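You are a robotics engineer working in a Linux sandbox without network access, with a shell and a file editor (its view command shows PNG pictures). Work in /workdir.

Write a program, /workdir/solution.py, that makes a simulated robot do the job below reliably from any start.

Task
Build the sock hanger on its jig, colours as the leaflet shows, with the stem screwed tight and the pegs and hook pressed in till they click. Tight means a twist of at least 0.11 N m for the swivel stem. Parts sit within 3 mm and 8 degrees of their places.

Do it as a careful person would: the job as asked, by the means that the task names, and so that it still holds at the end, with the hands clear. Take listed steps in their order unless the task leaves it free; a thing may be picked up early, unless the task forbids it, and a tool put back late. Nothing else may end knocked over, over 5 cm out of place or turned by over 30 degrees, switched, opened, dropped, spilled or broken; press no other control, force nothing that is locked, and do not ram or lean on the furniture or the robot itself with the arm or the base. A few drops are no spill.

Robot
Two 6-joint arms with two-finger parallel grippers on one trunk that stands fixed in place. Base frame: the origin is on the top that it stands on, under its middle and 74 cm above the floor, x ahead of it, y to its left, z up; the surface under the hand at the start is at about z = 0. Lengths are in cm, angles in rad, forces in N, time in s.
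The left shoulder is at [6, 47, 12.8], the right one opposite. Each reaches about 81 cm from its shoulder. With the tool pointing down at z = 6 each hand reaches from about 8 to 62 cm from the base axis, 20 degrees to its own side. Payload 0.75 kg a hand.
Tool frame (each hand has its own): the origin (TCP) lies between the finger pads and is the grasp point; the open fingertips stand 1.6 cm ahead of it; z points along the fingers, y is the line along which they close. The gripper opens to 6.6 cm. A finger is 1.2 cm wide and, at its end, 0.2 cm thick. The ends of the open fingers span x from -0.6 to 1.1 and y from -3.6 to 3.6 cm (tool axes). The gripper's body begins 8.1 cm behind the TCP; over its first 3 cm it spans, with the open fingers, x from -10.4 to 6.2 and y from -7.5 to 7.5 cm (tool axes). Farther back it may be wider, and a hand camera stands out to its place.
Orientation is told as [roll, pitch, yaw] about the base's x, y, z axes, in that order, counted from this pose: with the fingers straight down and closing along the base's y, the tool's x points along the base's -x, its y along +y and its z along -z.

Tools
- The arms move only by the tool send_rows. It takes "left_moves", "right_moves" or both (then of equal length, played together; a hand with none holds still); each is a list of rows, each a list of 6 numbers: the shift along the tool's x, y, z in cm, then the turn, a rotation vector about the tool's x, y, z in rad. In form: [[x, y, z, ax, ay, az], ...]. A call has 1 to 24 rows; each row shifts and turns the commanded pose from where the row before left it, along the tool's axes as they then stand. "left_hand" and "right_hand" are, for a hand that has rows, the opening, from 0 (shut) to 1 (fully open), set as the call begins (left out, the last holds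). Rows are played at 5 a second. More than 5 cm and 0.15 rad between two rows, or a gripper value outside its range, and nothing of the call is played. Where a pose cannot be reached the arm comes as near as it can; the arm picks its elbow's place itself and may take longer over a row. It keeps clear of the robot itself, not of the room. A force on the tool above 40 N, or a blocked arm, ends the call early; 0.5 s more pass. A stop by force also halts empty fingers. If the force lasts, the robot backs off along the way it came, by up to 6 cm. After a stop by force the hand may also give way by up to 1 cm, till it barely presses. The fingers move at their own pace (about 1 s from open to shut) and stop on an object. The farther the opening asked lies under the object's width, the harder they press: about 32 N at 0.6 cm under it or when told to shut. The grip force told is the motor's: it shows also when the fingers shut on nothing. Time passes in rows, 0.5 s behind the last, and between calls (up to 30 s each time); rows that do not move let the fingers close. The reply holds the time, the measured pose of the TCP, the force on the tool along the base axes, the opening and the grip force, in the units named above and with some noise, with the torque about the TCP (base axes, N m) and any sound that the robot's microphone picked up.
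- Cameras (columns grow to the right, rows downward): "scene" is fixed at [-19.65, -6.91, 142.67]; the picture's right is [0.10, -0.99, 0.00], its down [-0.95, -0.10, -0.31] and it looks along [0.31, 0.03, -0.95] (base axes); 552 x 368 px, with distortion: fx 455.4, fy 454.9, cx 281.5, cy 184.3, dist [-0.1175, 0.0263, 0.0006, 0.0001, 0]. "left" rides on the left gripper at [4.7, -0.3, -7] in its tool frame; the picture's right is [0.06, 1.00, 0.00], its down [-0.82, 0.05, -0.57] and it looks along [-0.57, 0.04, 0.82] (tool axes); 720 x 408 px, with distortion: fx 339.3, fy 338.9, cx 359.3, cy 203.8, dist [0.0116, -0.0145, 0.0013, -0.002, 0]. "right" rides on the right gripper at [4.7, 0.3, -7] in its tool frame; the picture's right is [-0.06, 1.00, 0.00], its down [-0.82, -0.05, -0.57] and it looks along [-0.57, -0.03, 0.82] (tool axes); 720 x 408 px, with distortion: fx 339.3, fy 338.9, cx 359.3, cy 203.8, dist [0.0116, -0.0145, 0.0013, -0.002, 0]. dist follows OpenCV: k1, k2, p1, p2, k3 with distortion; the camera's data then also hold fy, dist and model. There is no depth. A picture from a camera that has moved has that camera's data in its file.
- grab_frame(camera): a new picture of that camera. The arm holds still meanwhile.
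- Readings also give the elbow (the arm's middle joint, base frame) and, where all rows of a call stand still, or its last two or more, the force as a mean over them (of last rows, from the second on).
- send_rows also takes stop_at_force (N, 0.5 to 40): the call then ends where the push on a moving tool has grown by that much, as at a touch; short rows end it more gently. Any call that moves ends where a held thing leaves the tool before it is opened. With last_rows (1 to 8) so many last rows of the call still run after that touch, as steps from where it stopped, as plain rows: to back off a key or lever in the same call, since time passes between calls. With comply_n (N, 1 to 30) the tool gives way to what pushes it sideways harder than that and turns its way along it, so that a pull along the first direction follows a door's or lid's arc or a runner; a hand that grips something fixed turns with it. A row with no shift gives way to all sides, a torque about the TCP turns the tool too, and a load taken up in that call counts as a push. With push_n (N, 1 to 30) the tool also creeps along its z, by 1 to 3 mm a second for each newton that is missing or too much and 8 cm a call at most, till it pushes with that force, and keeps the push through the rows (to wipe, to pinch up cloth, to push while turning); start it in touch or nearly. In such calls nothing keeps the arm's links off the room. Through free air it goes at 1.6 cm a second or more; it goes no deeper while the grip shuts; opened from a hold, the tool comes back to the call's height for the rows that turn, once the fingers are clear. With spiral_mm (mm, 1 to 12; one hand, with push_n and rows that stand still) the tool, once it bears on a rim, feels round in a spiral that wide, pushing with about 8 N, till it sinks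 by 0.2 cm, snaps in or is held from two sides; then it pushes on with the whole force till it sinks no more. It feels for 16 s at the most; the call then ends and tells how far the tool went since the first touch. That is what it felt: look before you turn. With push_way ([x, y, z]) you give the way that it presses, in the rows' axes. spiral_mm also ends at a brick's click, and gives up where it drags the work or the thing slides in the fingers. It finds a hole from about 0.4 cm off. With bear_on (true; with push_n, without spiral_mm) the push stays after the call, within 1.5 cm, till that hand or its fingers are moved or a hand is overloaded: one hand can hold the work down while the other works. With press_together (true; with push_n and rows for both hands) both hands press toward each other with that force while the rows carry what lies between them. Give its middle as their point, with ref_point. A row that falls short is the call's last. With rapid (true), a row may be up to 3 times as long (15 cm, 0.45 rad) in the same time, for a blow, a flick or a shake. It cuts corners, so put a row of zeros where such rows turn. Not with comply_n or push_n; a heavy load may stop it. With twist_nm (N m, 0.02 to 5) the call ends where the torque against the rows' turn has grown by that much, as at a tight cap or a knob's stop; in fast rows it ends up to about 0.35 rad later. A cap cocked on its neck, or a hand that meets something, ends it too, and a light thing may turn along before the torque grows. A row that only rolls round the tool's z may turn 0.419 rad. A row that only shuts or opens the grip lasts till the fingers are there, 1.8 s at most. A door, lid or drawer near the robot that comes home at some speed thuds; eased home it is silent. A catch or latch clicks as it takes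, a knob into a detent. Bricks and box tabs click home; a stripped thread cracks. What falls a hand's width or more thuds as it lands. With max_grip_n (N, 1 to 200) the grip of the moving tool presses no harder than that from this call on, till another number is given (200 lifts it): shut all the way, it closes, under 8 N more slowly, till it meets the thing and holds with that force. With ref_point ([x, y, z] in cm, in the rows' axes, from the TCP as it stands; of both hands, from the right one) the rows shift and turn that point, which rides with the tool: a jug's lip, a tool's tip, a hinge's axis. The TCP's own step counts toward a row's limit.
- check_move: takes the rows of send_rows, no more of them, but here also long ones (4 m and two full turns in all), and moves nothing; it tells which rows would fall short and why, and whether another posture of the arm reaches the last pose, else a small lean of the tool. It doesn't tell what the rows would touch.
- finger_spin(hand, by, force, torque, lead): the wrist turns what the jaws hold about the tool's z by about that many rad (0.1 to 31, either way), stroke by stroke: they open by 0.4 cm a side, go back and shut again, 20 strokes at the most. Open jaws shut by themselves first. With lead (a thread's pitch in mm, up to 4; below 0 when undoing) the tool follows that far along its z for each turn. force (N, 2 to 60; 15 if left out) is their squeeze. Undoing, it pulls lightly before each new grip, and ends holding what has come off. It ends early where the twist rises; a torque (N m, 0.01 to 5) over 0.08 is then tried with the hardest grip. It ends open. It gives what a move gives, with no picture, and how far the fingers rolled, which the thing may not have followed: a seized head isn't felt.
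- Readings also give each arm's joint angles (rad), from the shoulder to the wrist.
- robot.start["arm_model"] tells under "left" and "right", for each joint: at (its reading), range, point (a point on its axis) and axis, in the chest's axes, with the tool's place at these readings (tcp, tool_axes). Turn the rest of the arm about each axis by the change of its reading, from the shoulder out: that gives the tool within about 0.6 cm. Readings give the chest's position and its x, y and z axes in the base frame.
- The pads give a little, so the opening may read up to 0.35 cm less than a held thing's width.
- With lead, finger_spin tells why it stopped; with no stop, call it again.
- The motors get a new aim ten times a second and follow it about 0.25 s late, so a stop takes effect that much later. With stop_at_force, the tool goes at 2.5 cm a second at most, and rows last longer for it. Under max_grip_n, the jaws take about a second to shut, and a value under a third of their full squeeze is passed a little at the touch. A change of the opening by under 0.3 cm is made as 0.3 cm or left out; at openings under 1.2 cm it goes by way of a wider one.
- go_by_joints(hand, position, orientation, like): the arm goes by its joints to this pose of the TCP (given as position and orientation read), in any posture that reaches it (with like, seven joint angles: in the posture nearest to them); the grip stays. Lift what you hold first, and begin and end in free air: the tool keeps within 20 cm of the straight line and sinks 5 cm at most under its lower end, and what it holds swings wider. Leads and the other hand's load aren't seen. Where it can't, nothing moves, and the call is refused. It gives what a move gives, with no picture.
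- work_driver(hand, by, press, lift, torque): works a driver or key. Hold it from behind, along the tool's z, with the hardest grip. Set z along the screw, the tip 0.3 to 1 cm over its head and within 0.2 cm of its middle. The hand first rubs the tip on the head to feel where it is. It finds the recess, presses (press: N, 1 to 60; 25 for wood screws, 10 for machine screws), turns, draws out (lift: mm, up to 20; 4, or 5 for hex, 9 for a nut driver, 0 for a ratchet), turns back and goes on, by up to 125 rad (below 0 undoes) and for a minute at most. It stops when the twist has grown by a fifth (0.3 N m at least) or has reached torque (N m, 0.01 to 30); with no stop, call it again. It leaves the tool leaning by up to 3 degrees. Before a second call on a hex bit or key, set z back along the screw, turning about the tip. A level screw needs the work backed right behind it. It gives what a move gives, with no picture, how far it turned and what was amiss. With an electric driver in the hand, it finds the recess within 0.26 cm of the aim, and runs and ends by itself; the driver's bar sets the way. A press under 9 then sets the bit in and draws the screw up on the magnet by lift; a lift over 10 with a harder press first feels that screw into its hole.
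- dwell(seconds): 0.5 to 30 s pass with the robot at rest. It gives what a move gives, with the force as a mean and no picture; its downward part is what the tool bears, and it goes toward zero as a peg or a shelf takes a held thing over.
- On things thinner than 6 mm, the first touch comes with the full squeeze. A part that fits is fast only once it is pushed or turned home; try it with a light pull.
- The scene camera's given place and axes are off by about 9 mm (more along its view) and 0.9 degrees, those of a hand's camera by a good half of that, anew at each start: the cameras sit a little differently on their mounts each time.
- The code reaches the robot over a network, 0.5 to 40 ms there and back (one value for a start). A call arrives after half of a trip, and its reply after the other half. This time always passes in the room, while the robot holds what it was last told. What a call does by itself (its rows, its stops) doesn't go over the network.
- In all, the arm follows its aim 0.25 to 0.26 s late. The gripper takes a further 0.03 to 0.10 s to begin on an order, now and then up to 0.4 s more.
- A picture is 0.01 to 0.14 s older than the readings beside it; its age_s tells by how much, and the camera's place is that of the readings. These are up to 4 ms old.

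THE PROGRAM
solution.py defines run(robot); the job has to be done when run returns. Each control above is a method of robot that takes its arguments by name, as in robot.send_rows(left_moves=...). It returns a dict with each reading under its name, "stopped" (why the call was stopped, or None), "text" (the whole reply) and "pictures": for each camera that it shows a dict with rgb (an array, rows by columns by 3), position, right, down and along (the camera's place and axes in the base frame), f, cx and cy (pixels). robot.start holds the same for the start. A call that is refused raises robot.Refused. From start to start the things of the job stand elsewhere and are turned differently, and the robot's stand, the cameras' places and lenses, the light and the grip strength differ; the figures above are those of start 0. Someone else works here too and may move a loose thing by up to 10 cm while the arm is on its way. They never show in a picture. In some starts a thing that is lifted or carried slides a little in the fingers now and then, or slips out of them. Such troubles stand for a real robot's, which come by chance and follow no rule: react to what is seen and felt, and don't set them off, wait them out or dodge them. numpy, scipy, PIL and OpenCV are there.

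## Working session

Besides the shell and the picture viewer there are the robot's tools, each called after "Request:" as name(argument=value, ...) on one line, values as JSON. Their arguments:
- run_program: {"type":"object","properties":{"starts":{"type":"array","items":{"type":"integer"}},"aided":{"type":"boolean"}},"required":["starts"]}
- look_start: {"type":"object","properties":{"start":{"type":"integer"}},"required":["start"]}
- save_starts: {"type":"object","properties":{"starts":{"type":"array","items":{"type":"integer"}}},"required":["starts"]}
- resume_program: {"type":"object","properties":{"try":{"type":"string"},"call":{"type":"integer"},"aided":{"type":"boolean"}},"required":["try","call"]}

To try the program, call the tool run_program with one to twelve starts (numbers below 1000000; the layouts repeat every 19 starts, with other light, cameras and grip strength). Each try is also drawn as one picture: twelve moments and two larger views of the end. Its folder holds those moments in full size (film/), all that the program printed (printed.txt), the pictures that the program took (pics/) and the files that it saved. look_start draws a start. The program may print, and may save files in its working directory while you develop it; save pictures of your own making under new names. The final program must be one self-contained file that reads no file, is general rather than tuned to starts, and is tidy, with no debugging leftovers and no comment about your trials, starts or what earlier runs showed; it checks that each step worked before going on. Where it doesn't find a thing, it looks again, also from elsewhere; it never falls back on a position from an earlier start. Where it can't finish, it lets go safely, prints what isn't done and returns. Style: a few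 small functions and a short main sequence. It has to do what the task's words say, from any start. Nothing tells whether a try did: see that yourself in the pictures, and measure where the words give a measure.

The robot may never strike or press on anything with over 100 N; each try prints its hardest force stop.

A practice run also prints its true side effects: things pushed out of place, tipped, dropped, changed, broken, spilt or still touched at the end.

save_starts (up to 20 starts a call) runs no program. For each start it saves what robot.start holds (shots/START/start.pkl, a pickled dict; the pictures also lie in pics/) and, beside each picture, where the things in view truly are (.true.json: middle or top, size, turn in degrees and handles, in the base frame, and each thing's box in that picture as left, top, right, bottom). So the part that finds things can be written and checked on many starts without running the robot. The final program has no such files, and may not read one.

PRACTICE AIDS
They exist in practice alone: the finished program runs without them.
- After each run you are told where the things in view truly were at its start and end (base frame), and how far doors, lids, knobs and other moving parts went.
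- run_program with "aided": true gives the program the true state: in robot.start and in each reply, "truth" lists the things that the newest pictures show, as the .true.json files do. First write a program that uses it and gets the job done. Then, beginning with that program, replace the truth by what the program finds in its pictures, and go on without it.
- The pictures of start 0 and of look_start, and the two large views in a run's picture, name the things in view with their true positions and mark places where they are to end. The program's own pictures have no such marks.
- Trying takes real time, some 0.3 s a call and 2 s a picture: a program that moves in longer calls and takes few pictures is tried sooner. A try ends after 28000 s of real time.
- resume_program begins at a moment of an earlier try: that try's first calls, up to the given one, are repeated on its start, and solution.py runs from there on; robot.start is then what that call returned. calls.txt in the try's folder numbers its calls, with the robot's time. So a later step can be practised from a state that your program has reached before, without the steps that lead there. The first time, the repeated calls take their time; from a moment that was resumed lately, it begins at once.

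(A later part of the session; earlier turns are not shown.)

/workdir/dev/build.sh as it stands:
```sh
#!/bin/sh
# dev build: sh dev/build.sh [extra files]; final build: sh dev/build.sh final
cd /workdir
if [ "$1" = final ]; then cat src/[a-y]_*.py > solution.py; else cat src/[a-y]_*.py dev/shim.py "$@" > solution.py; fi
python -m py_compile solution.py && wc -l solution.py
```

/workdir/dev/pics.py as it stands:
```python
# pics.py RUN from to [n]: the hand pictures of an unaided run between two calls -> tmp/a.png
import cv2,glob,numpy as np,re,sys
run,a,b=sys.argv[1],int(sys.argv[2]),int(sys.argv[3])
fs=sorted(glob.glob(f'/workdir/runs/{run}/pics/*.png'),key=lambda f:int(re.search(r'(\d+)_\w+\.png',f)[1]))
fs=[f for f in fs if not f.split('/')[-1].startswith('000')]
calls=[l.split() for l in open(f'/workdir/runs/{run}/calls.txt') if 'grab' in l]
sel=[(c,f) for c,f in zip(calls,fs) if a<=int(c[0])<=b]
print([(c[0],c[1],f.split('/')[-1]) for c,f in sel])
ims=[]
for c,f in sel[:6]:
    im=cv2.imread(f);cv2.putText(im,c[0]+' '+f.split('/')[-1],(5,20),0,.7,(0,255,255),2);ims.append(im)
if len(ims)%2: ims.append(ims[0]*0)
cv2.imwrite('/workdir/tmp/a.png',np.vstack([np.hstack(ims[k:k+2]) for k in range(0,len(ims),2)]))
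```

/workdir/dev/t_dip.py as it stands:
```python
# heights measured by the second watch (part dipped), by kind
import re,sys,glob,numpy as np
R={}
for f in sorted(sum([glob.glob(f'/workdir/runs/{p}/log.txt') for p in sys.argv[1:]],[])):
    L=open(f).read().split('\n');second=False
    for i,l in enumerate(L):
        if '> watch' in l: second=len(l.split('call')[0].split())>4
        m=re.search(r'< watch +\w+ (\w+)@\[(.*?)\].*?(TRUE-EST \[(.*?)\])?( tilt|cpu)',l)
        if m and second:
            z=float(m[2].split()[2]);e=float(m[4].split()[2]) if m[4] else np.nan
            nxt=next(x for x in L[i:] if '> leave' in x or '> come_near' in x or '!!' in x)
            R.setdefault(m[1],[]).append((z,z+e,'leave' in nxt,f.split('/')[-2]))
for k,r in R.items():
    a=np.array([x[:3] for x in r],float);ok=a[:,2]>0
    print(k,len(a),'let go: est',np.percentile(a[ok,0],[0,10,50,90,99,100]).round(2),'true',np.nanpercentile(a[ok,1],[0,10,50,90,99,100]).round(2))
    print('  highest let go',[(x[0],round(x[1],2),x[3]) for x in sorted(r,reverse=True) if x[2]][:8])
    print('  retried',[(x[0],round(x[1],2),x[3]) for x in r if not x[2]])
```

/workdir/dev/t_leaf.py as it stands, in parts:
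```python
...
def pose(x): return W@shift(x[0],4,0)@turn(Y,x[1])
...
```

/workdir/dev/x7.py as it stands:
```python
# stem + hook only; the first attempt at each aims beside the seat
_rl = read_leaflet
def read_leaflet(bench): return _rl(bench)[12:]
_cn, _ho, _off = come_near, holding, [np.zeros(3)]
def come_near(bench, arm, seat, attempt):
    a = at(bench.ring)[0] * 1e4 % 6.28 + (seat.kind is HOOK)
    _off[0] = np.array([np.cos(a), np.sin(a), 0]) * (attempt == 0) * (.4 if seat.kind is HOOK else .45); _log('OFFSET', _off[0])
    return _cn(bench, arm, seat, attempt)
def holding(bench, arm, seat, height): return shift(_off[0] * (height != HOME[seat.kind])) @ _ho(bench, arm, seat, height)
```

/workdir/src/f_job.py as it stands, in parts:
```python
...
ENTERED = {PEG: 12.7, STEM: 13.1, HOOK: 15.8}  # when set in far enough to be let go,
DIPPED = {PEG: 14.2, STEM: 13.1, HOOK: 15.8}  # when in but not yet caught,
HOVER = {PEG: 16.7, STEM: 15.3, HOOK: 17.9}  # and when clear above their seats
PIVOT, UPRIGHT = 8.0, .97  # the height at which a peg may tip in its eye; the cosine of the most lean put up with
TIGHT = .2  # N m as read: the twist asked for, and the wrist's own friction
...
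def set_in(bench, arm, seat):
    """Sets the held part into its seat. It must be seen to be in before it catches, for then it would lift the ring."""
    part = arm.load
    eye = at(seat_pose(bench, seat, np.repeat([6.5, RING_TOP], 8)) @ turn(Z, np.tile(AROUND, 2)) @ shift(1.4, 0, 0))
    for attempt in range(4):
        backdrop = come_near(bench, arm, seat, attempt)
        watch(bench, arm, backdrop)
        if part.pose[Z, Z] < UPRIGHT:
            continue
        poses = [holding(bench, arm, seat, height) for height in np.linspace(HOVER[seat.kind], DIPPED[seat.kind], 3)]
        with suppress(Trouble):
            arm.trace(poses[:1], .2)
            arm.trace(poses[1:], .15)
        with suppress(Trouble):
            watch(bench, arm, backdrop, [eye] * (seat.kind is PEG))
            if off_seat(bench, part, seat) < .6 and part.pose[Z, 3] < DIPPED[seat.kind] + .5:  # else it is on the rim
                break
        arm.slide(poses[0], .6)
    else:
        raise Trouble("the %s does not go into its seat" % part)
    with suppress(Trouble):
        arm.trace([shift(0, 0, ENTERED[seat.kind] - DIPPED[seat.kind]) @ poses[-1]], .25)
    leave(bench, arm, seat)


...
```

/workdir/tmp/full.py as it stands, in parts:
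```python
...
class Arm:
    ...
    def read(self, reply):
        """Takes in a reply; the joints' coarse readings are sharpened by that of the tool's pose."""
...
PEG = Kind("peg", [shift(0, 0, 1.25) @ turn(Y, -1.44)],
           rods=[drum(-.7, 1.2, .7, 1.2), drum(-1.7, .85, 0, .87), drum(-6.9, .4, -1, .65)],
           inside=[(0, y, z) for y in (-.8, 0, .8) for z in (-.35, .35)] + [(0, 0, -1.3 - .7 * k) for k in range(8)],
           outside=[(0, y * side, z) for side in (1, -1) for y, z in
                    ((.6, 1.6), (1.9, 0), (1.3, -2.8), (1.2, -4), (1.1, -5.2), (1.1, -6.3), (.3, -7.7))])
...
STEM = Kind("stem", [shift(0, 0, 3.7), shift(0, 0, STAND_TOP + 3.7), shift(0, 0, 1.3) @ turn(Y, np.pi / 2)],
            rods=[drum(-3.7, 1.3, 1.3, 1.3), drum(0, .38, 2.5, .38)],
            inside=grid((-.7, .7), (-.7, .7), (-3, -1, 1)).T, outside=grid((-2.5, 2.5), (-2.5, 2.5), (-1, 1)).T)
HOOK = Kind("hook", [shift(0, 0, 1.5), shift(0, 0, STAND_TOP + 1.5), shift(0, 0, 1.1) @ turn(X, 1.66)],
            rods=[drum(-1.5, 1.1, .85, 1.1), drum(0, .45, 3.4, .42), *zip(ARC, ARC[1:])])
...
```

```bash
cd /workdir; sh dev/build.sh final; python dev/t_dip.py '063_start*'; for r in runs/063_start*; do echo $r; grep -h "OFFSET\|< watch\|!!\|HEARD\|STOP\|> leave" $r/log.txt | sed 's/hold.*TRUE-EST/T-E/; s/cpu.*//; s/^ *//' | cut -c1-150; done
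```

```text
1604 solution.py
stem 12 let go: est [13.03 13.04 13.12 13.23 13.27 13.28] true [13.1 13.1 13.1 13.2 13.2 13.2]
  highest let go [(13.28, 13.1, '063_start0'), (13.18, 13.1, '063_start3'), (13.15, 13.19, '063_start2'), (13.09, 13.1, '063_start1'), (13.05, 13.1, '063_start125'), (13.03, 13.2, '063_start4')]
  retried [(13.94, 13.9, '063_start1'), (14.01, 13.9, '063_start125'), (13.84, 13.9, '063_start2'), (13.68, 13.9, '063_start2'), (13.84, 13.9, '063_start3'), (13.78, 13.9, '063_start4')]
hook 12 let go: est [15.69 15.7  15.8  16.08 16.23 16.25] true [15.7  15.75 15.86 16.25 16.48 16.5 ]
  highest let go [(16.25, 16.5, '063_start4'), (15.92, 16.0, '063_start0'), (15.85, 15.9, '063_start2'), (15.74, 15.7, '063_start125'), (15.72, 15.8, '063_start1'), (15.69, 15.81, '063_start3')]
  retried [(16.49, 16.5, '063_start0'), (16.46, 16.5, '063_start1'), (16.52, 16.51, '063_start125'), (16.5, 16.5, '063_start2'), (16.4, 16.5, '063_start3'), (16.08, 15.92, '063_start4')]
runs/063_start0
OFFSET [-0.18  0.41  0.  ]
< watch  black stem@[30.83  0.08 15.79][-0.03  0.03  1.  ] T-E [ 0.13  0.05 -0.09] tilt 0/2 
< watch  black stem@[30.56  0.23 13.28][-0.03  0.04  1.  ] T-E [ 0.1   0.02 -0.18] tilt 0/3 
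> leave  left black stem(0.0,0.0) call 132 ev 15
. 173 338.3 l 18 [30.75  0.1  13.5 ] F [0.3, 1.0, -0.1] Tz -0.23 w 2.46 19.2 q [ 0.08  1.62 -1.06]  STOP stopped in row 9 (left hand): the torque grew
OFFSET [-0.4   0.06  0.  ]
< watch  blue hook@[30.64 -0.1  18.06][0. 0. 1.] T-E [ 0.04  0.01 -0.06] tilt 0/0 
< watch  blue hook@[30.44  0.51 16.49][-0.01 -0.02  1.  ] T-E [ 0.07 -0.01  0.01] tilt 0/1 
OFFSET [-0.  0.  0.]
< watch  blue hook@[30.83 -0.02 18.12][0.01 0.02 1.  ] T-E [ 0.03  0.09 -0.02] tilt 1/1 
< watch  blue hook@[30.85  0.2  15.92][-0.01 -0.01  1.  ] T-E [0.06 0.06 0.08] tilt 0/1 
> leave  right blue hook(0.0,0.0) call 223 ev 36
. 239 443.1 r 2 [30.69 -0.08 16.45] F [2.8, 4.8, 19.6] Tz 0.04 w 2.06 32.0 q [ 0.03  0.91 -0.16] HEARD snap 
> leave  right blue hook(0.0,0.0) call 240 ev 39
runs/063_start1
OFFSET [-0.04 -0.45  0.  ]
< watch  black stem@[36.48 -4.6  15.4 ][-0.01  0.02  1.  ] T-E [-0.04 -0.07 -0.  ] tilt 0/1 
< watch  black stem@[36.21 -5.02 13.94][-0.02  0.02  1.  ] T-E [ 0.03 -0.05 -0.04] tilt 0/1 
OFFSET [-0. -0.  0.]
< watch  black stem@[36.19 -4.55 15.38][-0.    0.01  1.  ] T-E [-0.05 -0.12 -0.08] tilt 1/0 
< watch  black stem@[36.19 -4.51 13.09][-0.01  0.01  1.  ] T-E [-0.05 -0.07  0.01] tilt 0/0 
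> leave  left black stem(0.0,0.0) call 137 ev 18
. 179 345.3 r 18 [36.06 -4.48 13.56] F [-0.4, -0.3, -1.0] Tz -0.31 w 2.46 19.2 q [-0.04  1.6   1.12]  STOP stopped in row 9 (right hand): the torque g
OFFSET [ 0.32 -0.24  0.  ]
< watch  blue hook@[36.11 -4.75 18.28][ 0.   -0.01  1.  ] T-E [0.02 0.09 0.02] tilt 1/0 
< watch  blue hook@[36.64 -4.51 16.46][-0.  0.  1.] T-E [0.01 0.04 0.04] tilt 0/0 
OFFSET [ 0. -0.  0.]
< watch  blue hook@[36.3  -4.41 18.3 ][-0.   -0.01  1.  ] T-E [0.06 0.05 0.  ] tilt 0/0 
< watch  blue hook@[36.19 -4.52 15.72][-0.  0.  1.] T-E [0.06 0.03 0.08] tilt 0/0 
> leave  right blue hook(0.0,0.0) call 225 ev 39
. 239 452.1 r 2 [36.   -4.69 16.36] F [3.0, 5.2, 19.6] Tz -0.08 w 2.08 33.1 q [ 0.11  0.98 -0.34] HEARD snap 
> leave  right blue hook(0.0,0.0) call 240 ev 42
runs/063_start125
OFFSET [0.17 0.42 0.  ]
< watch  black stem@[35.95  5.03 15.49][-0.01  0.04  1.  ] T-E [ 0.12 -0.02 -0.09] tilt 0/2 
< watch  black stem@[36.07  5.32 14.01][-0.02  0.01  1.  ] T-E [ 0.08  0.08 -0.11] tilt 1/1 
OFFSET [0. 0. 0.]
< watch  black stem@[35.55  5.52 15.05][ 0.   -0.02  1.  ] T-E [ 0.11 -0.14  0.05] tilt 2/1 
< watch  black stem@[35.64  5.17 13.05][0. 0. 1.] T-E [ 0.13 -0.08  0.05] tilt 0/0 
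> leave  left black stem(0.0,0.0) call 182 ev 19
. 227 418.9 l 18 [35.7   5.31 13.37] F [-0.3, 0.4, 0.2] Tz -0.27 w 2.46 18.3 q [ 0.04  1.5  -1.15]  STOP stopped in row 9 (left hand): the torque grew
. 234 433.8 l 24 [35.6   5.16 13.66] F [1.3, -0.5, 1.3] Tz -0.23 w 2.46 17.5 q [0.03 1.5  2.58]  STOP stopped in row 3 (left hand): the torque grew by
OFFSET [-0.23  0.33  0.  ]
< watch  blue hook@[35.52  4.82 17.78][0.02 0.03 1.  ] T-E [ 0.1   0.07 -0.08] tilt 1/2 
< watch  blue hook@[35.42  5.89 16.52][-0.01 -0.03  1.  ] T-E [-0.01  0.01 -0.01] tilt 2/2 
OFFSET [-0.  0.  0.]
< watch  blue hook@[35.5   4.97 18.21][0.01 0.02 1.  ] T-E [ 0.04  0.06 -0.01] tilt 0/1 
< watch  blue hook@[35.7   5.32 15.74][-0.01 -0.02  1.  ] T-E [ 0.08  0.02 -0.04] tilt 0/1 
> leave  right blue hook(0.0,0.0) call 287 ev 41
. 302 549.0 l 2 [35.77  5.46 16.33] F [1.6, -1.8, 22.7] Tz -0.05 w 2.07 30.1 q [ 0.48  1.26 -1.26] HEARD snap 
> leave  left blue hook(0.0,0.0) call 303 ev 44
runs/063_start2
OFFSET [ 0.22 -0.39  0.  ]
< watch  black stem@[36.54  4.72 15.2 ][-0.01  0.01  1.  ] T-E [ 0.05 -0.07 -0.  ] tilt 1/1 
< watch  black stem@[36.92  4.08 13.84][ 0.02 -0.02  1.  ] T-E [ 0.08 -0.05  0.06] tilt 4/2 
OFFSET [ 0. -0.  0.]
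< watch  black stem@[36.31  4.76 15.28][ 0. -0.  1.] T-E [ 0.08 -0.01 -0.08] tilt 2/0 
< watch  black stem@[36.82  4.48 13.68][0. 0. 1.] T-E [ 0.07 -0.03  0.22] tilt 1/0 
OFFSET [ 0. -0.  0.]
< watch  black stem@[36.48  4.7  15.46][-0. -0.  1.] T-E [ 0.11 -0.05  0.04] tilt 1/0 
< watch  black stem@[36.42  4.78 13.15][-0.02  0.03  1.  ] T-E [ 0.06 -0.02  0.04] tilt 0/2 
> leave  left black stem(0.0,0.0) call 152 ev 21
. 193 362.9 l 18 [36.5   4.63 13.53] F [1.7, -1.1, 0.1] Tz -0.22 w 2.46 20.9 q [-0.02  1.59 -0.94]  STOP stopped in row 7 (left hand): the torque grew
OFFSET [ 0.4  -0.02  0.  ]
< watch  blue hook@[36.63  4.61 18.02][0. 0. 1.] T-E [ 0.05  0.03 -0.02] tilt 0/0 
< watch  blue hook@[37.03  4.78 16.5 ][-0.01 -0.01  1.  ] T-E [-0.02 -0.   -0.  ] tilt 1/1 
OFFSET [ 0. -0.  0.]
< watch  blue hook@[36.41  4.76 17.74][-0.  0.  1.] T-E [-0.02 -0.02 -0.04] tilt 0/0 
< watch  blue hook@[36.56  4.8  15.85][-0.  0.  1.] T-E [0.04 0.04 0.05] tilt 0/0 
> leave  right blue hook(0.0,0.0) call 244 ev 42
. 262 474.4 r 2 [36.33  4.38 16.61] F [1.4, 2.4, 16.7] Tz -0.13 w 2.07 28.0 q [ 0.16  0.8  -0.23] HEARD snap 
> leave  right blue hook(0.0,0.0) call 263 ev 45
runs/063_start3
OFFSET [0.4  0.21 0.  ]
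< watch  black stem@[36.72  4.68 15.05][-0.02  0.01  1.  ] T-E [ 0.06 -0.11  0.05] tilt 0/1 
< watch  black stem@[37.09  4.68 13.84][-0.01  0.01  1.  ] T-E [-0.    0.    0.06] tilt 1/1 
OFFSET [0. 0. 0.]
< watch  black stem@[36.45  4.67 15.75][-0.03  0.01  1.  ] T-E [ 0.03  0.01 -0.05] tilt 1/2 
< watch  black stem@[36.45  4.68 13.18][-0.04  0.01  1.  ] T-E [ 0.12 -0.1  -0.08] tilt 0/2 
> leave  left black stem(0.0,0.0) call 139 ev 18
. 180 334.6 l 18 [36.51  4.74 13.66] F [-0.8, 1.3, -0.6] Tz -0.29 w 2.44 18.8 q [-0.07  1.6  -0.9 ]  STOP stopped in row 6 (left hand): the torque gre
OFFSET [0.04 0.4  0.  ]
< watch  blue hook@[36.55  4.54 17.97][0.   0.01 1.  ] T-E [-0.07  0.08  0.03] tilt 0/1 
< watch  blue hook@[36.57  5.27 16.4 ][0. 0. 1.] T-E [-0.08 -0.01  0.1 ] tilt 0/0 
OFFSET [0. 0. 0.]
< watch  blue hook@[36.51  4.72 18.03][0.   0.01 1.  ] T-E [-0.02  0.02  0.07] tilt 1/1 
< watch  blue hook@[36.48  4.65 15.69][-0.   -0.01  1.  ] T-E [-0.09  0.06  0.12] tilt 1/1 
> leave  right blue hook(0.0,0.0) call 236 ev 39
. 252 454.9 r 2 [36.48  4.38 16.39] F [-0.7, -2.2, 17.1] Tz -0.02 w 2.04 32.6 q [ 0.11  1.12 -0.15] HEARD snap 
> leave  right blue hook(0.0,0.0) call 253 ev 42
runs/063_start4
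OFFSET [-0.44 -0.08  0.  ]
< watch  black stem@[36.37  4.89 14.91][-0.01  0.03  1.  ] T-E [-0.1  -0.12  0.19] tilt 1/2 
< watch  black stem@[35.77  4.58 13.78][-0.01  0.01  1.  ] T-E [-0.1  -0.12  0.12] tilt 1/1 
OFFSET [-0. -0.  0.]
< watch  black stem@[36.12  4.86 15.47][0. 0. 1.] T-E [-0.04 -0.11  0.03] tilt 1/0 
< watch  black stem@[36.11  5.   13.03][-0.    0.01  1.  ] T-E [-0.13 -0.15  0.17] tilt 0/1 
> leave  left black stem(0.0,0.0) call 184 ev 19
. 225 412.0 l 18 [36.18  4.95 13.48] F [-1.2, 0.5, 0.4] Tz -0.22 w 2.47 18.4 q [-0.04  1.54 -1.12]  STOP stopped in row 9 (left hand): the torque grew
. 236 432.0 l 24 [36.19  5.08 13.66] F [-0.1, 1.0, 0.2] Tz -0.24 w 2.47 20.0 q [-0.04  1.54  2.55]  STOP stopped in row 3 (left hand): the torque grew
OFFSET [-0.15 -0.37  0.  ]
< watch  blue hook@[36.28  4.92 18.2 ][-0.   -0.02  1.  ] T-E [ 0.    0.09 -0.1 ] tilt 1/1 
< watch  blue hook@[35.97  4.82 16.08][-0.05 -0.12  0.99] T-E [-0.03  0.01 -0.16] tilt 5/8 
OFFSET [-0. -0.  0.]
!! come_near Trouble('the blue hook cannot be brought to its seat as it is held')
!! set_in Trouble('the blue hook cannot be brought to its seat as it is held')
!! mount Trouble('the blue hook cannot be brought to its seat as it is held')
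OFFSET [-0.15 -0.37  0.  ]
< watch  blue hook@[35.4   5.04 17.91][0.   0.01 1.  ] T-E [ 0.07 -0.11  0.19] tilt 1/0 
< watch  blue hook@[36.02  4.37 16.25][-0.02  0.01  1.  ] T-E [ 0.02 -0.06  0.25] tilt 1/1 
> leave  left blue hook(0.0,0.0) call 402 ev 56
. 403 685.7 l 2 [36.27  4.58 16.35] F [-0.5, 0.1, 0.5] Tz 0.0 w 4.25 0.0 q [-0.36  1.06  0.77] HEARD thud 
!! press_hook Trouble('the fingers missed the blue hook')
!! mount Trouble('the fingers missed the blue hook')
!! plan_pick Trouble('the part was not found')
!! fetch Trouble('the part was not found')
!! mount Trouble('the part was not found')
!! plan_pick Trouble('the part was not found')
!! fetch Trouble('the part was not found')
!! mount Trouble('the part was not found')
!! plan_pick Trouble('the part was not found')
!! fetch Trouble('the part was not found')
!! mount Trouble('the part was not found')
!! plan_pick Trouble('the part was not found')
!! fetch Trouble('the part was not found')
!! mount Trouble('the part was not found')
!! plan_pick Trouble('the part was not found')
!! fetch Trouble('the part was not found')
!! mount Trouble('the part was not found')
!! plan_pick Trouble('the part was not found')
!! fetch Trouble('the part was not found')
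!! mount Trouble('the part was not found')
```

```bash
cd /workdir; python - <<'E'
p='src/f_job.py';s=open(p).read()
s=s.replace("""DIPPED = {PEG: 14.2, STEM: 13.1, HOOK: 15.8}  # when in but not yet caught,
""","""DIPPED = {PEG: 14.2, STEM: 13.1, HOOK: 15.8}  # when in but not yet caught,
STUCK = {PEG: 14.8, STEM: 13.45, HOOK: 16.1}  # the least at which they may be stuck on their seats' rims,
""")
s=s.replace("part.pose[Z, 3] < DIPPED[seat.kind] + .5:  # else it is on the rim","part.pose[Z, 3] < STUCK[seat.kind]:")
open(p,'w').write(s)
E
sed -n 4,12p src/f_job.py; sh dev/build.sh dev/x7.py
```

```text
Seat = namedtuple("Seat", "kind colour x y")
HOME = {PEG: 9.1, STEM: 12.5, HOOK: 15.3}  # heights of the parts' origins: when home,
ENTERED = {PEG: 12.7, STEM: 13.1, HOOK: 15.8}  # when set in far enough to be let go,
DIPPED = {PEG: 14.2, STEM: 13.1, HOOK: 15.8}  # when in but not yet caught,
STUCK = {PEG: 14.8, STEM: 13.45, HOOK: 16.1}  # the least at which they may be stuck on their seats' rims,
HOVER = {PEG: 16.7, STEM: 15.3, HOOK: 17.9}  # and when clear above their seats
PIVOT, UPRIGHT = 8.0, .97  # the height at which a peg may tip in its eye; the cosine of the most lean put up with
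TIGHT = .2  # N m as read: the twist asked for, and the wrist's own friction
1709 solution.py
```

Request:
run_program(starts=[4,5,6,7,8,9], aided=true)

```text
start 4: the program ran to its end; ended at 502 s after 286 calls; force stops 0; side effects: none; picture: runs/064_start4/film.png
truly, at the start (base frame, cm): hanging peg middle [37.9, 43.4, 0.8], turned 147.0 degrees; hanging peg middle [42.4, -33.9, 0.8], turned 4.0 degrees; hanging peg middle [34.5, 22.7, 0.8], turned -177.0 degrees; hanging peg middle [21.2, -31.6, 0.8], turned 136.0 degrees; hanging peg middle [34.8, -33.8, 0.8], turned -131.0 degrees; hanging peg middle [29.4, 27.7, 0.9], turned -21.0 degrees; hanging peg middle [34.1, -11.7, 0.8], turned -23.0 degrees; hanging peg middle [43.3, 24.0, 0.8], turned -119.0 degrees; hanging peg middle [56.5, 32.4, 0.8], turned 64.0 degrees; hanging peg middle [47.9, -10.8, 0.8], turned 180.0 degrees; hanging peg middle [55.4, 38.1, 0.8], turned 18.0 degrees; hanging peg middle [39.9, -13.7, 0.8], turned -165.0 degrees; swivel stem middle [48.7, 35.5, 10.5], turned -72.0 degrees; swivel hook middle [42.8, -22.0, 12.1], turned -90.0 degrees; hanger ring middle [36.0, 5.0, 8.9], turned -90.0 degrees; peg stand middle [34.5, -22.0, 4.3], turned -90.0 degrees
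truly, at the end (base frame, cm): hanging peg middle [37.9, 43.4, 0.8], turned 147.0 degrees; hanging peg middle [42.4, -33.9, 0.8], turned 4.0 degrees; hanging peg middle [34.5, 22.7, 0.8], turned -177.0 degrees; hanging peg middle [21.2, -31.6, 0.8], turned 136.0 degrees; hanging peg middle [34.8, -33.8, 0.8], turned -131.0 degrees; hanging peg middle [29.4, 27.7, 0.9], turned -21.0 degrees; hanging peg middle [34.1, -11.7, 0.8], turned -23.0 degrees; hanging peg middle [43.3, 24.0, 0.8], turned -119.0 degrees; hanging peg middle [56.5, 32.4, 0.8], turned 64.0 degrees; hanging peg middle [47.9, -10.8, 0.8], turned 180.0 degrees; hanging peg middle [55.4, 38.1, 0.8], turned 18.0 degrees; hanging peg middle [39.9, -13.7, 0.8], turned -165.0 degrees; swivel stem middle [36.0, 5.0, 11.9], turned -93.0 degrees; swivel hook middle [36.0, 4.9, 18.5], turned -117.0 degrees; peg stand middle [40.7, 32.8, 4.3], turned -72.0 degrees; peg stand middle [34.4, -22.0, 4.3], turned -90.0 degrees
The hanger is built.
calls 286 pics 80 real 409 cpu 36

start 5: the program ran to its end; ended at 470 s after 256 calls; force stops 0; side effects: none; picture: runs/064_start5/film.png
truly, at the start (base frame, cm): hanging peg middle [27.1, 33.8, 0.9], turned -122.0 degrees; hanging peg middle [28.1, -40.9, 0.9], turned -28.0 degrees; hanging peg middle [22.1, 13.0, 0.8], turned 90.0 degrees; hanging peg middle [21.7, -41.3, 0.8], turned 70.0 degrees; hanging peg middle [44.2, -21.9, 0.8], turned -164.0 degrees; hanging peg middle [20.5, 30.8, 0.8], turned 47.0 degrees; hanging peg middle [15.3, -30.8, 0.8], turned 129.0 degrees; hanging peg middle [19.8, 35.9, 0.8], turned 29.0 degrees; hanging peg middle [16.9, 14.2, 0.8], turned 89.0 degrees; hanging peg middle [17.6, -22.8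, 0.8], turned 138.0 degrees; hanging peg middle [51.1, 24.8, 0.8], turned 172.0 degrees; hanging peg middle [48.5, -36.0, 0.8], turned 70.0 degrees; swivel stem middle [41.4, 23.2, 10.5], turned -102.0 degrees; swivel hook middle [42.8, -32.0, 12.1], turned -90.0 degrees; hanger ring middle [36.0, -5.0, 8.9], turned -90.0 degrees; peg stand middle [34.5, -32.0, 4.3], turned -90.0 degrees
truly, at the end (base frame, cm): hanging peg middle [27.1, 33.8, 0.9], turned -122.0 degrees; hanging peg middle [28.1, -40.9, 0.9], turned -28.0 degrees; hanging peg middle [22.1, 13.0, 0.8], turned 90.0 degrees; hanging peg middle [21.7, -41.3, 0.8], turned 70.0 degrees; hanging peg middle [44.2, -21.9, 0.8], turned -164.0 degrees; hanging peg middle [20.5, 30.8, 0.8], turned 47.0 degrees; hanging peg middle [15.3, -30.8, 0.8], turned 129.0 degrees; hanging peg middle [19.8, 35.9, 0.8], turned 29.0 degrees; hanging peg middle [16.9, 14.2, 0.8], turned 89.0 degrees; hanging peg middle [17.6, -22.8, 0.8], turned 138.0 degrees; hanging peg middle [51.1, 24.8, 0.8], turned 172.0 degrees; hanging peg middle [48.5, -36.0, 0.8], turned 70.0 degrees; swivel stem middle [36.0, -5.0, 11.9], turned -136.0 degrees; swivel hook middle [36.0, -5.0, 18.5], turned -112.0 degrees; peg stand middle [34.3, -32.0, 4.3], turned -90.0 degrees; peg stand middle [33.2, 24.9, 4.3], turned -102.0 degrees
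The hanger is built.
calls 256 pics 60 real 388 cpu 26

start 6: the program ran to its end; ended at 457 s after 249 calls; force stops 0; side effects: none; picture: runs/064_start6/film.png
truly, at the start (base frame, cm): hanging peg middle [31.4, 31.9, 1.0], turned -11.0 degrees; hanging peg middle [39.7, -17.2, 0.9], turned 138.0 degrees; hanging peg middle [21.7, 40.5, 0.8], turned 151.0 degrees; hanging peg middle [14.8, -32.9, 0.8], turned -45.0 degrees; hanging peg middle [34.9, -16.1, 0.8], turned -137.0 degrees; hanging peg middle [18.6, 14.3, 0.8], turned -126.0 degrees; hanging peg middle [13.3, -19.8, 0.8], turned 49.0 degrees; hanging peg middle [20.7, 12.9, 0.8], turned 57.0 degrees; hanging peg middle [15.9, 30.3, 0.8], turned -106.0 degrees; hanging peg middle [21.2, -18.5, 1.0], turned -80.0 degrees; hanging peg middle [39.3, 35.3, 0.8], turned 3.0 degrees; hanging peg middle [47.2, -20.9, 0.8], turned 76.0 degrees; swivel stem middle [41.1, 25.3, 10.5], turned -81.0 degrees; swivel hook middle [39.3, -23.9, 12.1], turned -79.0 degrees; hanger ring middle [31.0, 0.0, 8.9], turned -90.0 degrees; peg stand middle [31.1, -25.5, 4.3], turned -79.0 degrees
truly, at the end (base frame, cm): hanging peg middle [31.4, 31.9, 1.0], turned -11.0 degrees; hanging peg middle [39.7, -17.2, 0.9], turned 138.0 degrees; hanging peg middle [21.7, 40.5, 0.8], turned 151.0 degrees; hanging peg middle [14.8, -32.9, 0.8], turned -45.0 degrees; hanging peg middle [34.9, -16.1, 0.8], turned -137.0 degrees; hanging peg middle [18.6, 14.3, 0.8], turned -126.0 degrees; hanging peg middle [13.3, -19.8, 0.8], turned 49.0 degrees; hanging peg middle [20.7, 12.9, 0.8], turned 57.0 degrees; hanging peg middle [15.9, 30.3, 0.8], turned -106.0 degrees; hanging peg middle [21.2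, -18.5, 1.0], turned -81.0 degrees; hanging peg middle [39.3, 35.3, 0.8], turned 3.0 degrees; hanging peg middle [47.2, -20.9, 0.8], turned 76.0 degrees; swivel stem middle [31.0, 0.0, 11.9], turned -113.0 degrees; swivel hook middle [31.0, 0.0, 18.5], turned -112.0 degrees; peg stand middle [31.0, -25.5, 4.3], turned -79.0 degrees; peg stand middle [32.9, 24.0, 4.3], turned -81.0 degrees
The hanger is built.
calls 249 pics 60 real 379 cpu 26

start 7: the program ran to its end; ended at 457 s after 251 calls; force stops 0; side effects: none; picture: runs/064_start7/film.png
truly, at the start (base frame, cm): hanging peg middle [24.8, 35.8, 0.8], turned -138.0 degrees; hanging peg middle [39.8, -37.0, 0.8], turned -168.0 degrees; hanging peg middle [47.4, 4.0, 0.8], turned 78.0 degrees; hanging peg middle [29.9, -34.5, 0.9], turned 114.0 degrees; hanging peg middle [19.9, -40.9, 0.8], turned -86.0 degrees; hanging peg middle [13.0, -30.5, 0.8], turned -145.0 degrees; hanging peg middle [22.5, 17.7, 0.8], turned 162.0 degrees; hanging peg middle [32.2, 40.1, 0.8], turned 111.0 degrees; hanging peg middle [12.7, -15.3, 0.8], turned -1.0 degrees; hanging peg middle [42.1, 18.8, 0.8], turned 49.0 degrees; hanging peg middle [32.0, -16.6, 1.4], turned 71.0 degrees; swivel stem middle [37.8, 27.0, 10.5], turned -90.0 degrees; swivel hook middle [42.2, -25.8, 12.1], turned -93.0 degrees; hanger ring middle [31.0, 0.0, 8.9], turned -90.0 degrees; peg stand middle [33.9, -25.3, 4.3], turned -93.0 degrees; peg stand middle [29.5, 27.0, 4.3], turned -90.0 degrees
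truly, at the end (base frame, cm): hanging peg middle [24.8, 35.8, 0.8], turned -138.0 degrees; hanging peg middle [39.8, -37.0, 0.8], turned -168.0 degrees; hanging peg middle [47.4, 4.0, 0.8], turned 78.0 degrees; hanging peg middle [29.9, -34.5, 0.9], turned 114.0 degrees; hanging peg middle [19.9, -40.9, 0.8], turned -86.0 degrees; hanging peg middle [16.0, 26.5, 0.8], turned 104.0 degrees; hanging peg middle [13.0, -30.5, 0.8], turned -145.0 degrees; hanging peg middle [22.5, 17.7, 0.8], turned 162.0 degrees; hanging peg middle [32.2, 40.1, 0.8], turned 111.0 degrees; hanging peg middle [12.7, -15.3, 0.8], turned -1.0 degrees; hanging peg middle [42.1, 18.8, 0.8], turned 49.0 degrees; hanging peg middle [31.9, -16.6, 1.4], turned 70.0 degrees; swivel stem middle [31.0, -0.1, 11.9], turned -135.0 degrees; swivel hook middle [31.0, -0.1, 18.5], turned -113.0 degrees; peg stand middle [29.5, 27.1, 4.3], turned -90.0 degrees; peg stand middle [33.9, -25.3, 4.3], turned -93.0 degrees
The hanger is built.
calls 251 pics 60 real 372 cpu 26

start 8: the program ran to its end; ended at 520 s after 296 calls; force stops 0; side effects: none; picture: runs/064_start8/film.png
truly, at the start (base frame, cm): hanging peg middle [26.9, 24.2, 1.0], turned 64.0 degrees; hanging peg middle [24.0, -14.6, 0.8], turned 0.0 degrees; hanging peg middle [49.6, 32.3, 0.8], turned 150.0 degrees; hanging peg middle [17.0, -15.7, 0.8], turned -112.0 degrees; hanging peg middle [54.1, -7.4, 1.0], turned 46.0 degrees; hanging peg middle [18.5, 38.4, 0.8], turned -109.0 degrees; hanging peg middle [50.7, -4.5, 0.9], turned -159.0 degrees; hanging peg middle [26.5, 39.4, 0.8], turned 0.0 degrees; hanging peg middle [19.1, 20.7, 0.8], turned -97.0 degrees; hanging peg middle [38.8, -34.5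, 0.8], turned -125.0 degrees; hanging peg middle [21.2, 30.9, 0.8], turned 90.0 degrees; hanging peg middle [29.8, -11.7, 0.8], turned 5.0 degrees; swivel stem middle [42.8, 32.0, 10.5], turned -90.0 degrees; swivel hook middle [53.9, -16.5, 12.1], turned -85.0 degrees; hanger ring middle [36.0, 5.0, 8.9], turned -90.0 degrees; peg stand middle [45.6, -17.2, 4.3], turned -85.0 degrees
truly, at the end (base frame, cm): hanging peg middle [26.9, 24.2, 1.0], turned 65.0 degrees; hanging peg middle [24.0, -14.6, 0.8], turned 0.0 degrees; hanging peg middle [49.6, 32.3, 0.8], turned 150.0 degrees; hanging peg middle [17.0, -15.7, 0.8], turned -112.0 degrees; hanging peg middle [54.1, -7.4, 0.9], turned 49.0 degrees; hanging peg middle [18.5, 38.4, 0.8], turned -109.0 degrees; hanging peg middle [50.7, -4.5, 0.9], turned -159.0 degrees; hanging peg middle [26.5, 39.4, 0.8], turned 0.0 degrees; hanging peg middle [19.1, 20.7, 0.8], turned -97.0 degrees; hanging peg middle [38.8, -34.5, 0.8], turned -125.0 degrees; hanging peg middle [21.2, 30.9, 0.8], turned 90.0 degrees; hanging peg middle [29.8, -11.7, 0.8], turned 5.0 degrees; swivel stem middle [35.9, 4.9, 11.9], turned -110.0 degrees; swivel hook middle [35.9, 4.9, 18.5], turned -25.0 degrees; peg stand middle [34.5, 32.0, 4.3], turned -90.0 degrees; peg stand middle [45.6, -17.2, 4.3], turned -86.0 degrees
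The hanger is built.
calls 296 pics 80 real 422 cpu 36

start 9: the program ran to its end; ended at 459 s after 244 calls; force stops 0; side effects: none; picture: runs/064_start9/film.png
truly, at the start (base frame, cm): hanging peg middle [35.9, 33.3, 0.9], turned 34.0 degrees; hanging peg middle [24.9, -44.9, 0.8], turned -49.0 degrees; hanging peg middle [38.0, 16.6, 1.0], turned 69.0 degrees; hanging peg middle [44.1, -46.2, 0.8], turned 41.0 degrees; hanging peg middle [39.6, -44.3, 0.8], turned -23.0 degrees; hanging peg middle [49.5, 22.6, 0.8], turned -71.0 degrees; hanging peg middle [50.8, -30.5, 0.8], turned 125.0 degrees; hanging peg middle [23.3, 13.2, 0.8], turned 123.0 degrees; hanging peg middle [20.7, 32.5, 0.8], turned 2.0 degrees; hanging peg middle [29.9, -46.6, 0.8], turned -34.0 degrees; hanging peg middle [42.0, 12.3, 0.8], turned -160.0 degrees; hanging peg middle [18.9, -34.1, 0.8], turned -36.0 degrees; swivel stem middle [41.3, 23.4, 10.5], turned -89.0 degrees; swivel hook middle [43.7, -36.4, 12.1], turned -95.0 degrees; hanger ring middle [36.0, -5.0, 8.9], turned -90.0 degrees; peg stand middle [35.4, -35.7, 4.3], turned -95.0 degrees
truly, at the end (base frame, cm): hanging peg middle [35.9, 33.3, 0.9], turned 34.0 degrees; hanging peg middle [24.9, -44.9, 0.8], turned -49.0 degrees; hanging peg middle [38.0, 16.6, 1.0], turned 68.0 degrees; hanging peg middle [44.1, -46.2, 0.8], turned 41.0 degrees; hanging peg middle [39.6, -44.3, 0.8], turned -23.0 degrees; hanging peg middle [49.5, 22.6, 0.8], turned -71.0 degrees; hanging peg middle [50.8, -30.5, 0.8], turned 125.0 degrees; hanging peg middle [23.3, 13.2, 0.8], turned 123.0 degrees; hanging peg middle [20.7, 32.5, 0.8], turned 2.0 degrees; hanging peg middle [29.9, -46.6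, 0.8], turned -34.0 degrees; hanging peg middle [42.0, 12.3, 0.8], turned -160.0 degrees; hanging peg middle [18.9, -34.1, 0.8], turned -36.0 degrees; swivel stem middle [35.9, -5.0, 11.9], turned -106.0 degrees; swivel hook middle [35.9, -5.0, 18.5], turned -112.0 degrees; peg stand middle [35.4, -35.7, 4.3], turned -95.0 degrees; peg stand middle [33.0, 23.4, 4.3], turned -89.0 degrees
The hanger is built.
calls 244 pics 60 real 370 cpu 27
```

```bash
cd /workdir; sh dev/build.sh final; python dev/t_dip.py '064_start*'; for r in runs/064_start*; do echo $r; grep -h "!!\|thud" $r/log.txt | sed 's/^ *//' | cut -c1-150; done
```

```text
1605 solution.py
stem 12 let go: est [12.94 12.98 13.14 13.18 13.21 13.21] true [13.1  13.1  13.1  13.3  13.39 13.4 ]
  highest let go [(13.21, 13.4, '064_start9'), (13.15, 13.2, '064_start7'), (13.15, 13.1, '064_start6'), (13.14, 13.1, '064_start5'), (13.03, 13.1, '064_start4'), (12.94, 13.1, '064_start8')]
  retried [(13.77, 13.9, '064_start4'), (13.92, 13.9, '064_start5'), (14.0, 13.9, '064_start6'), (13.89, 13.9, '064_start7'), (13.79, 13.9, '064_start8'), (13.78, 13.9, '064_start9')]
hook 12 let go: est [15.76 15.76 15.86 15.92 15.93 15.93] true [15.7  15.75 15.9  15.95 16.   16.  ]
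  highest let go [(15.93, 16.0, '064_start8'), (15.91, 15.9, '064_start9'), (15.9, 15.9, '064_start7'), (15.82, 15.9, '064_start6'), (15.76, 15.8, '064_start5'), (15.76, 15.7, '064_start4')]
  retried [(16.59, 16.5, '064_start4'), (16.49, 16.5, '064_start5'), (16.37, 16.4, '064_start6'), (16.49, 16.5, '064_start7'), (16.46, 16.5, '064_start8'), (16.44, 16.5, '064_start9')]
runs/064_start4
runs/064_start5
runs/064_start6
runs/064_start7
runs/064_start8
runs/064_start9
```

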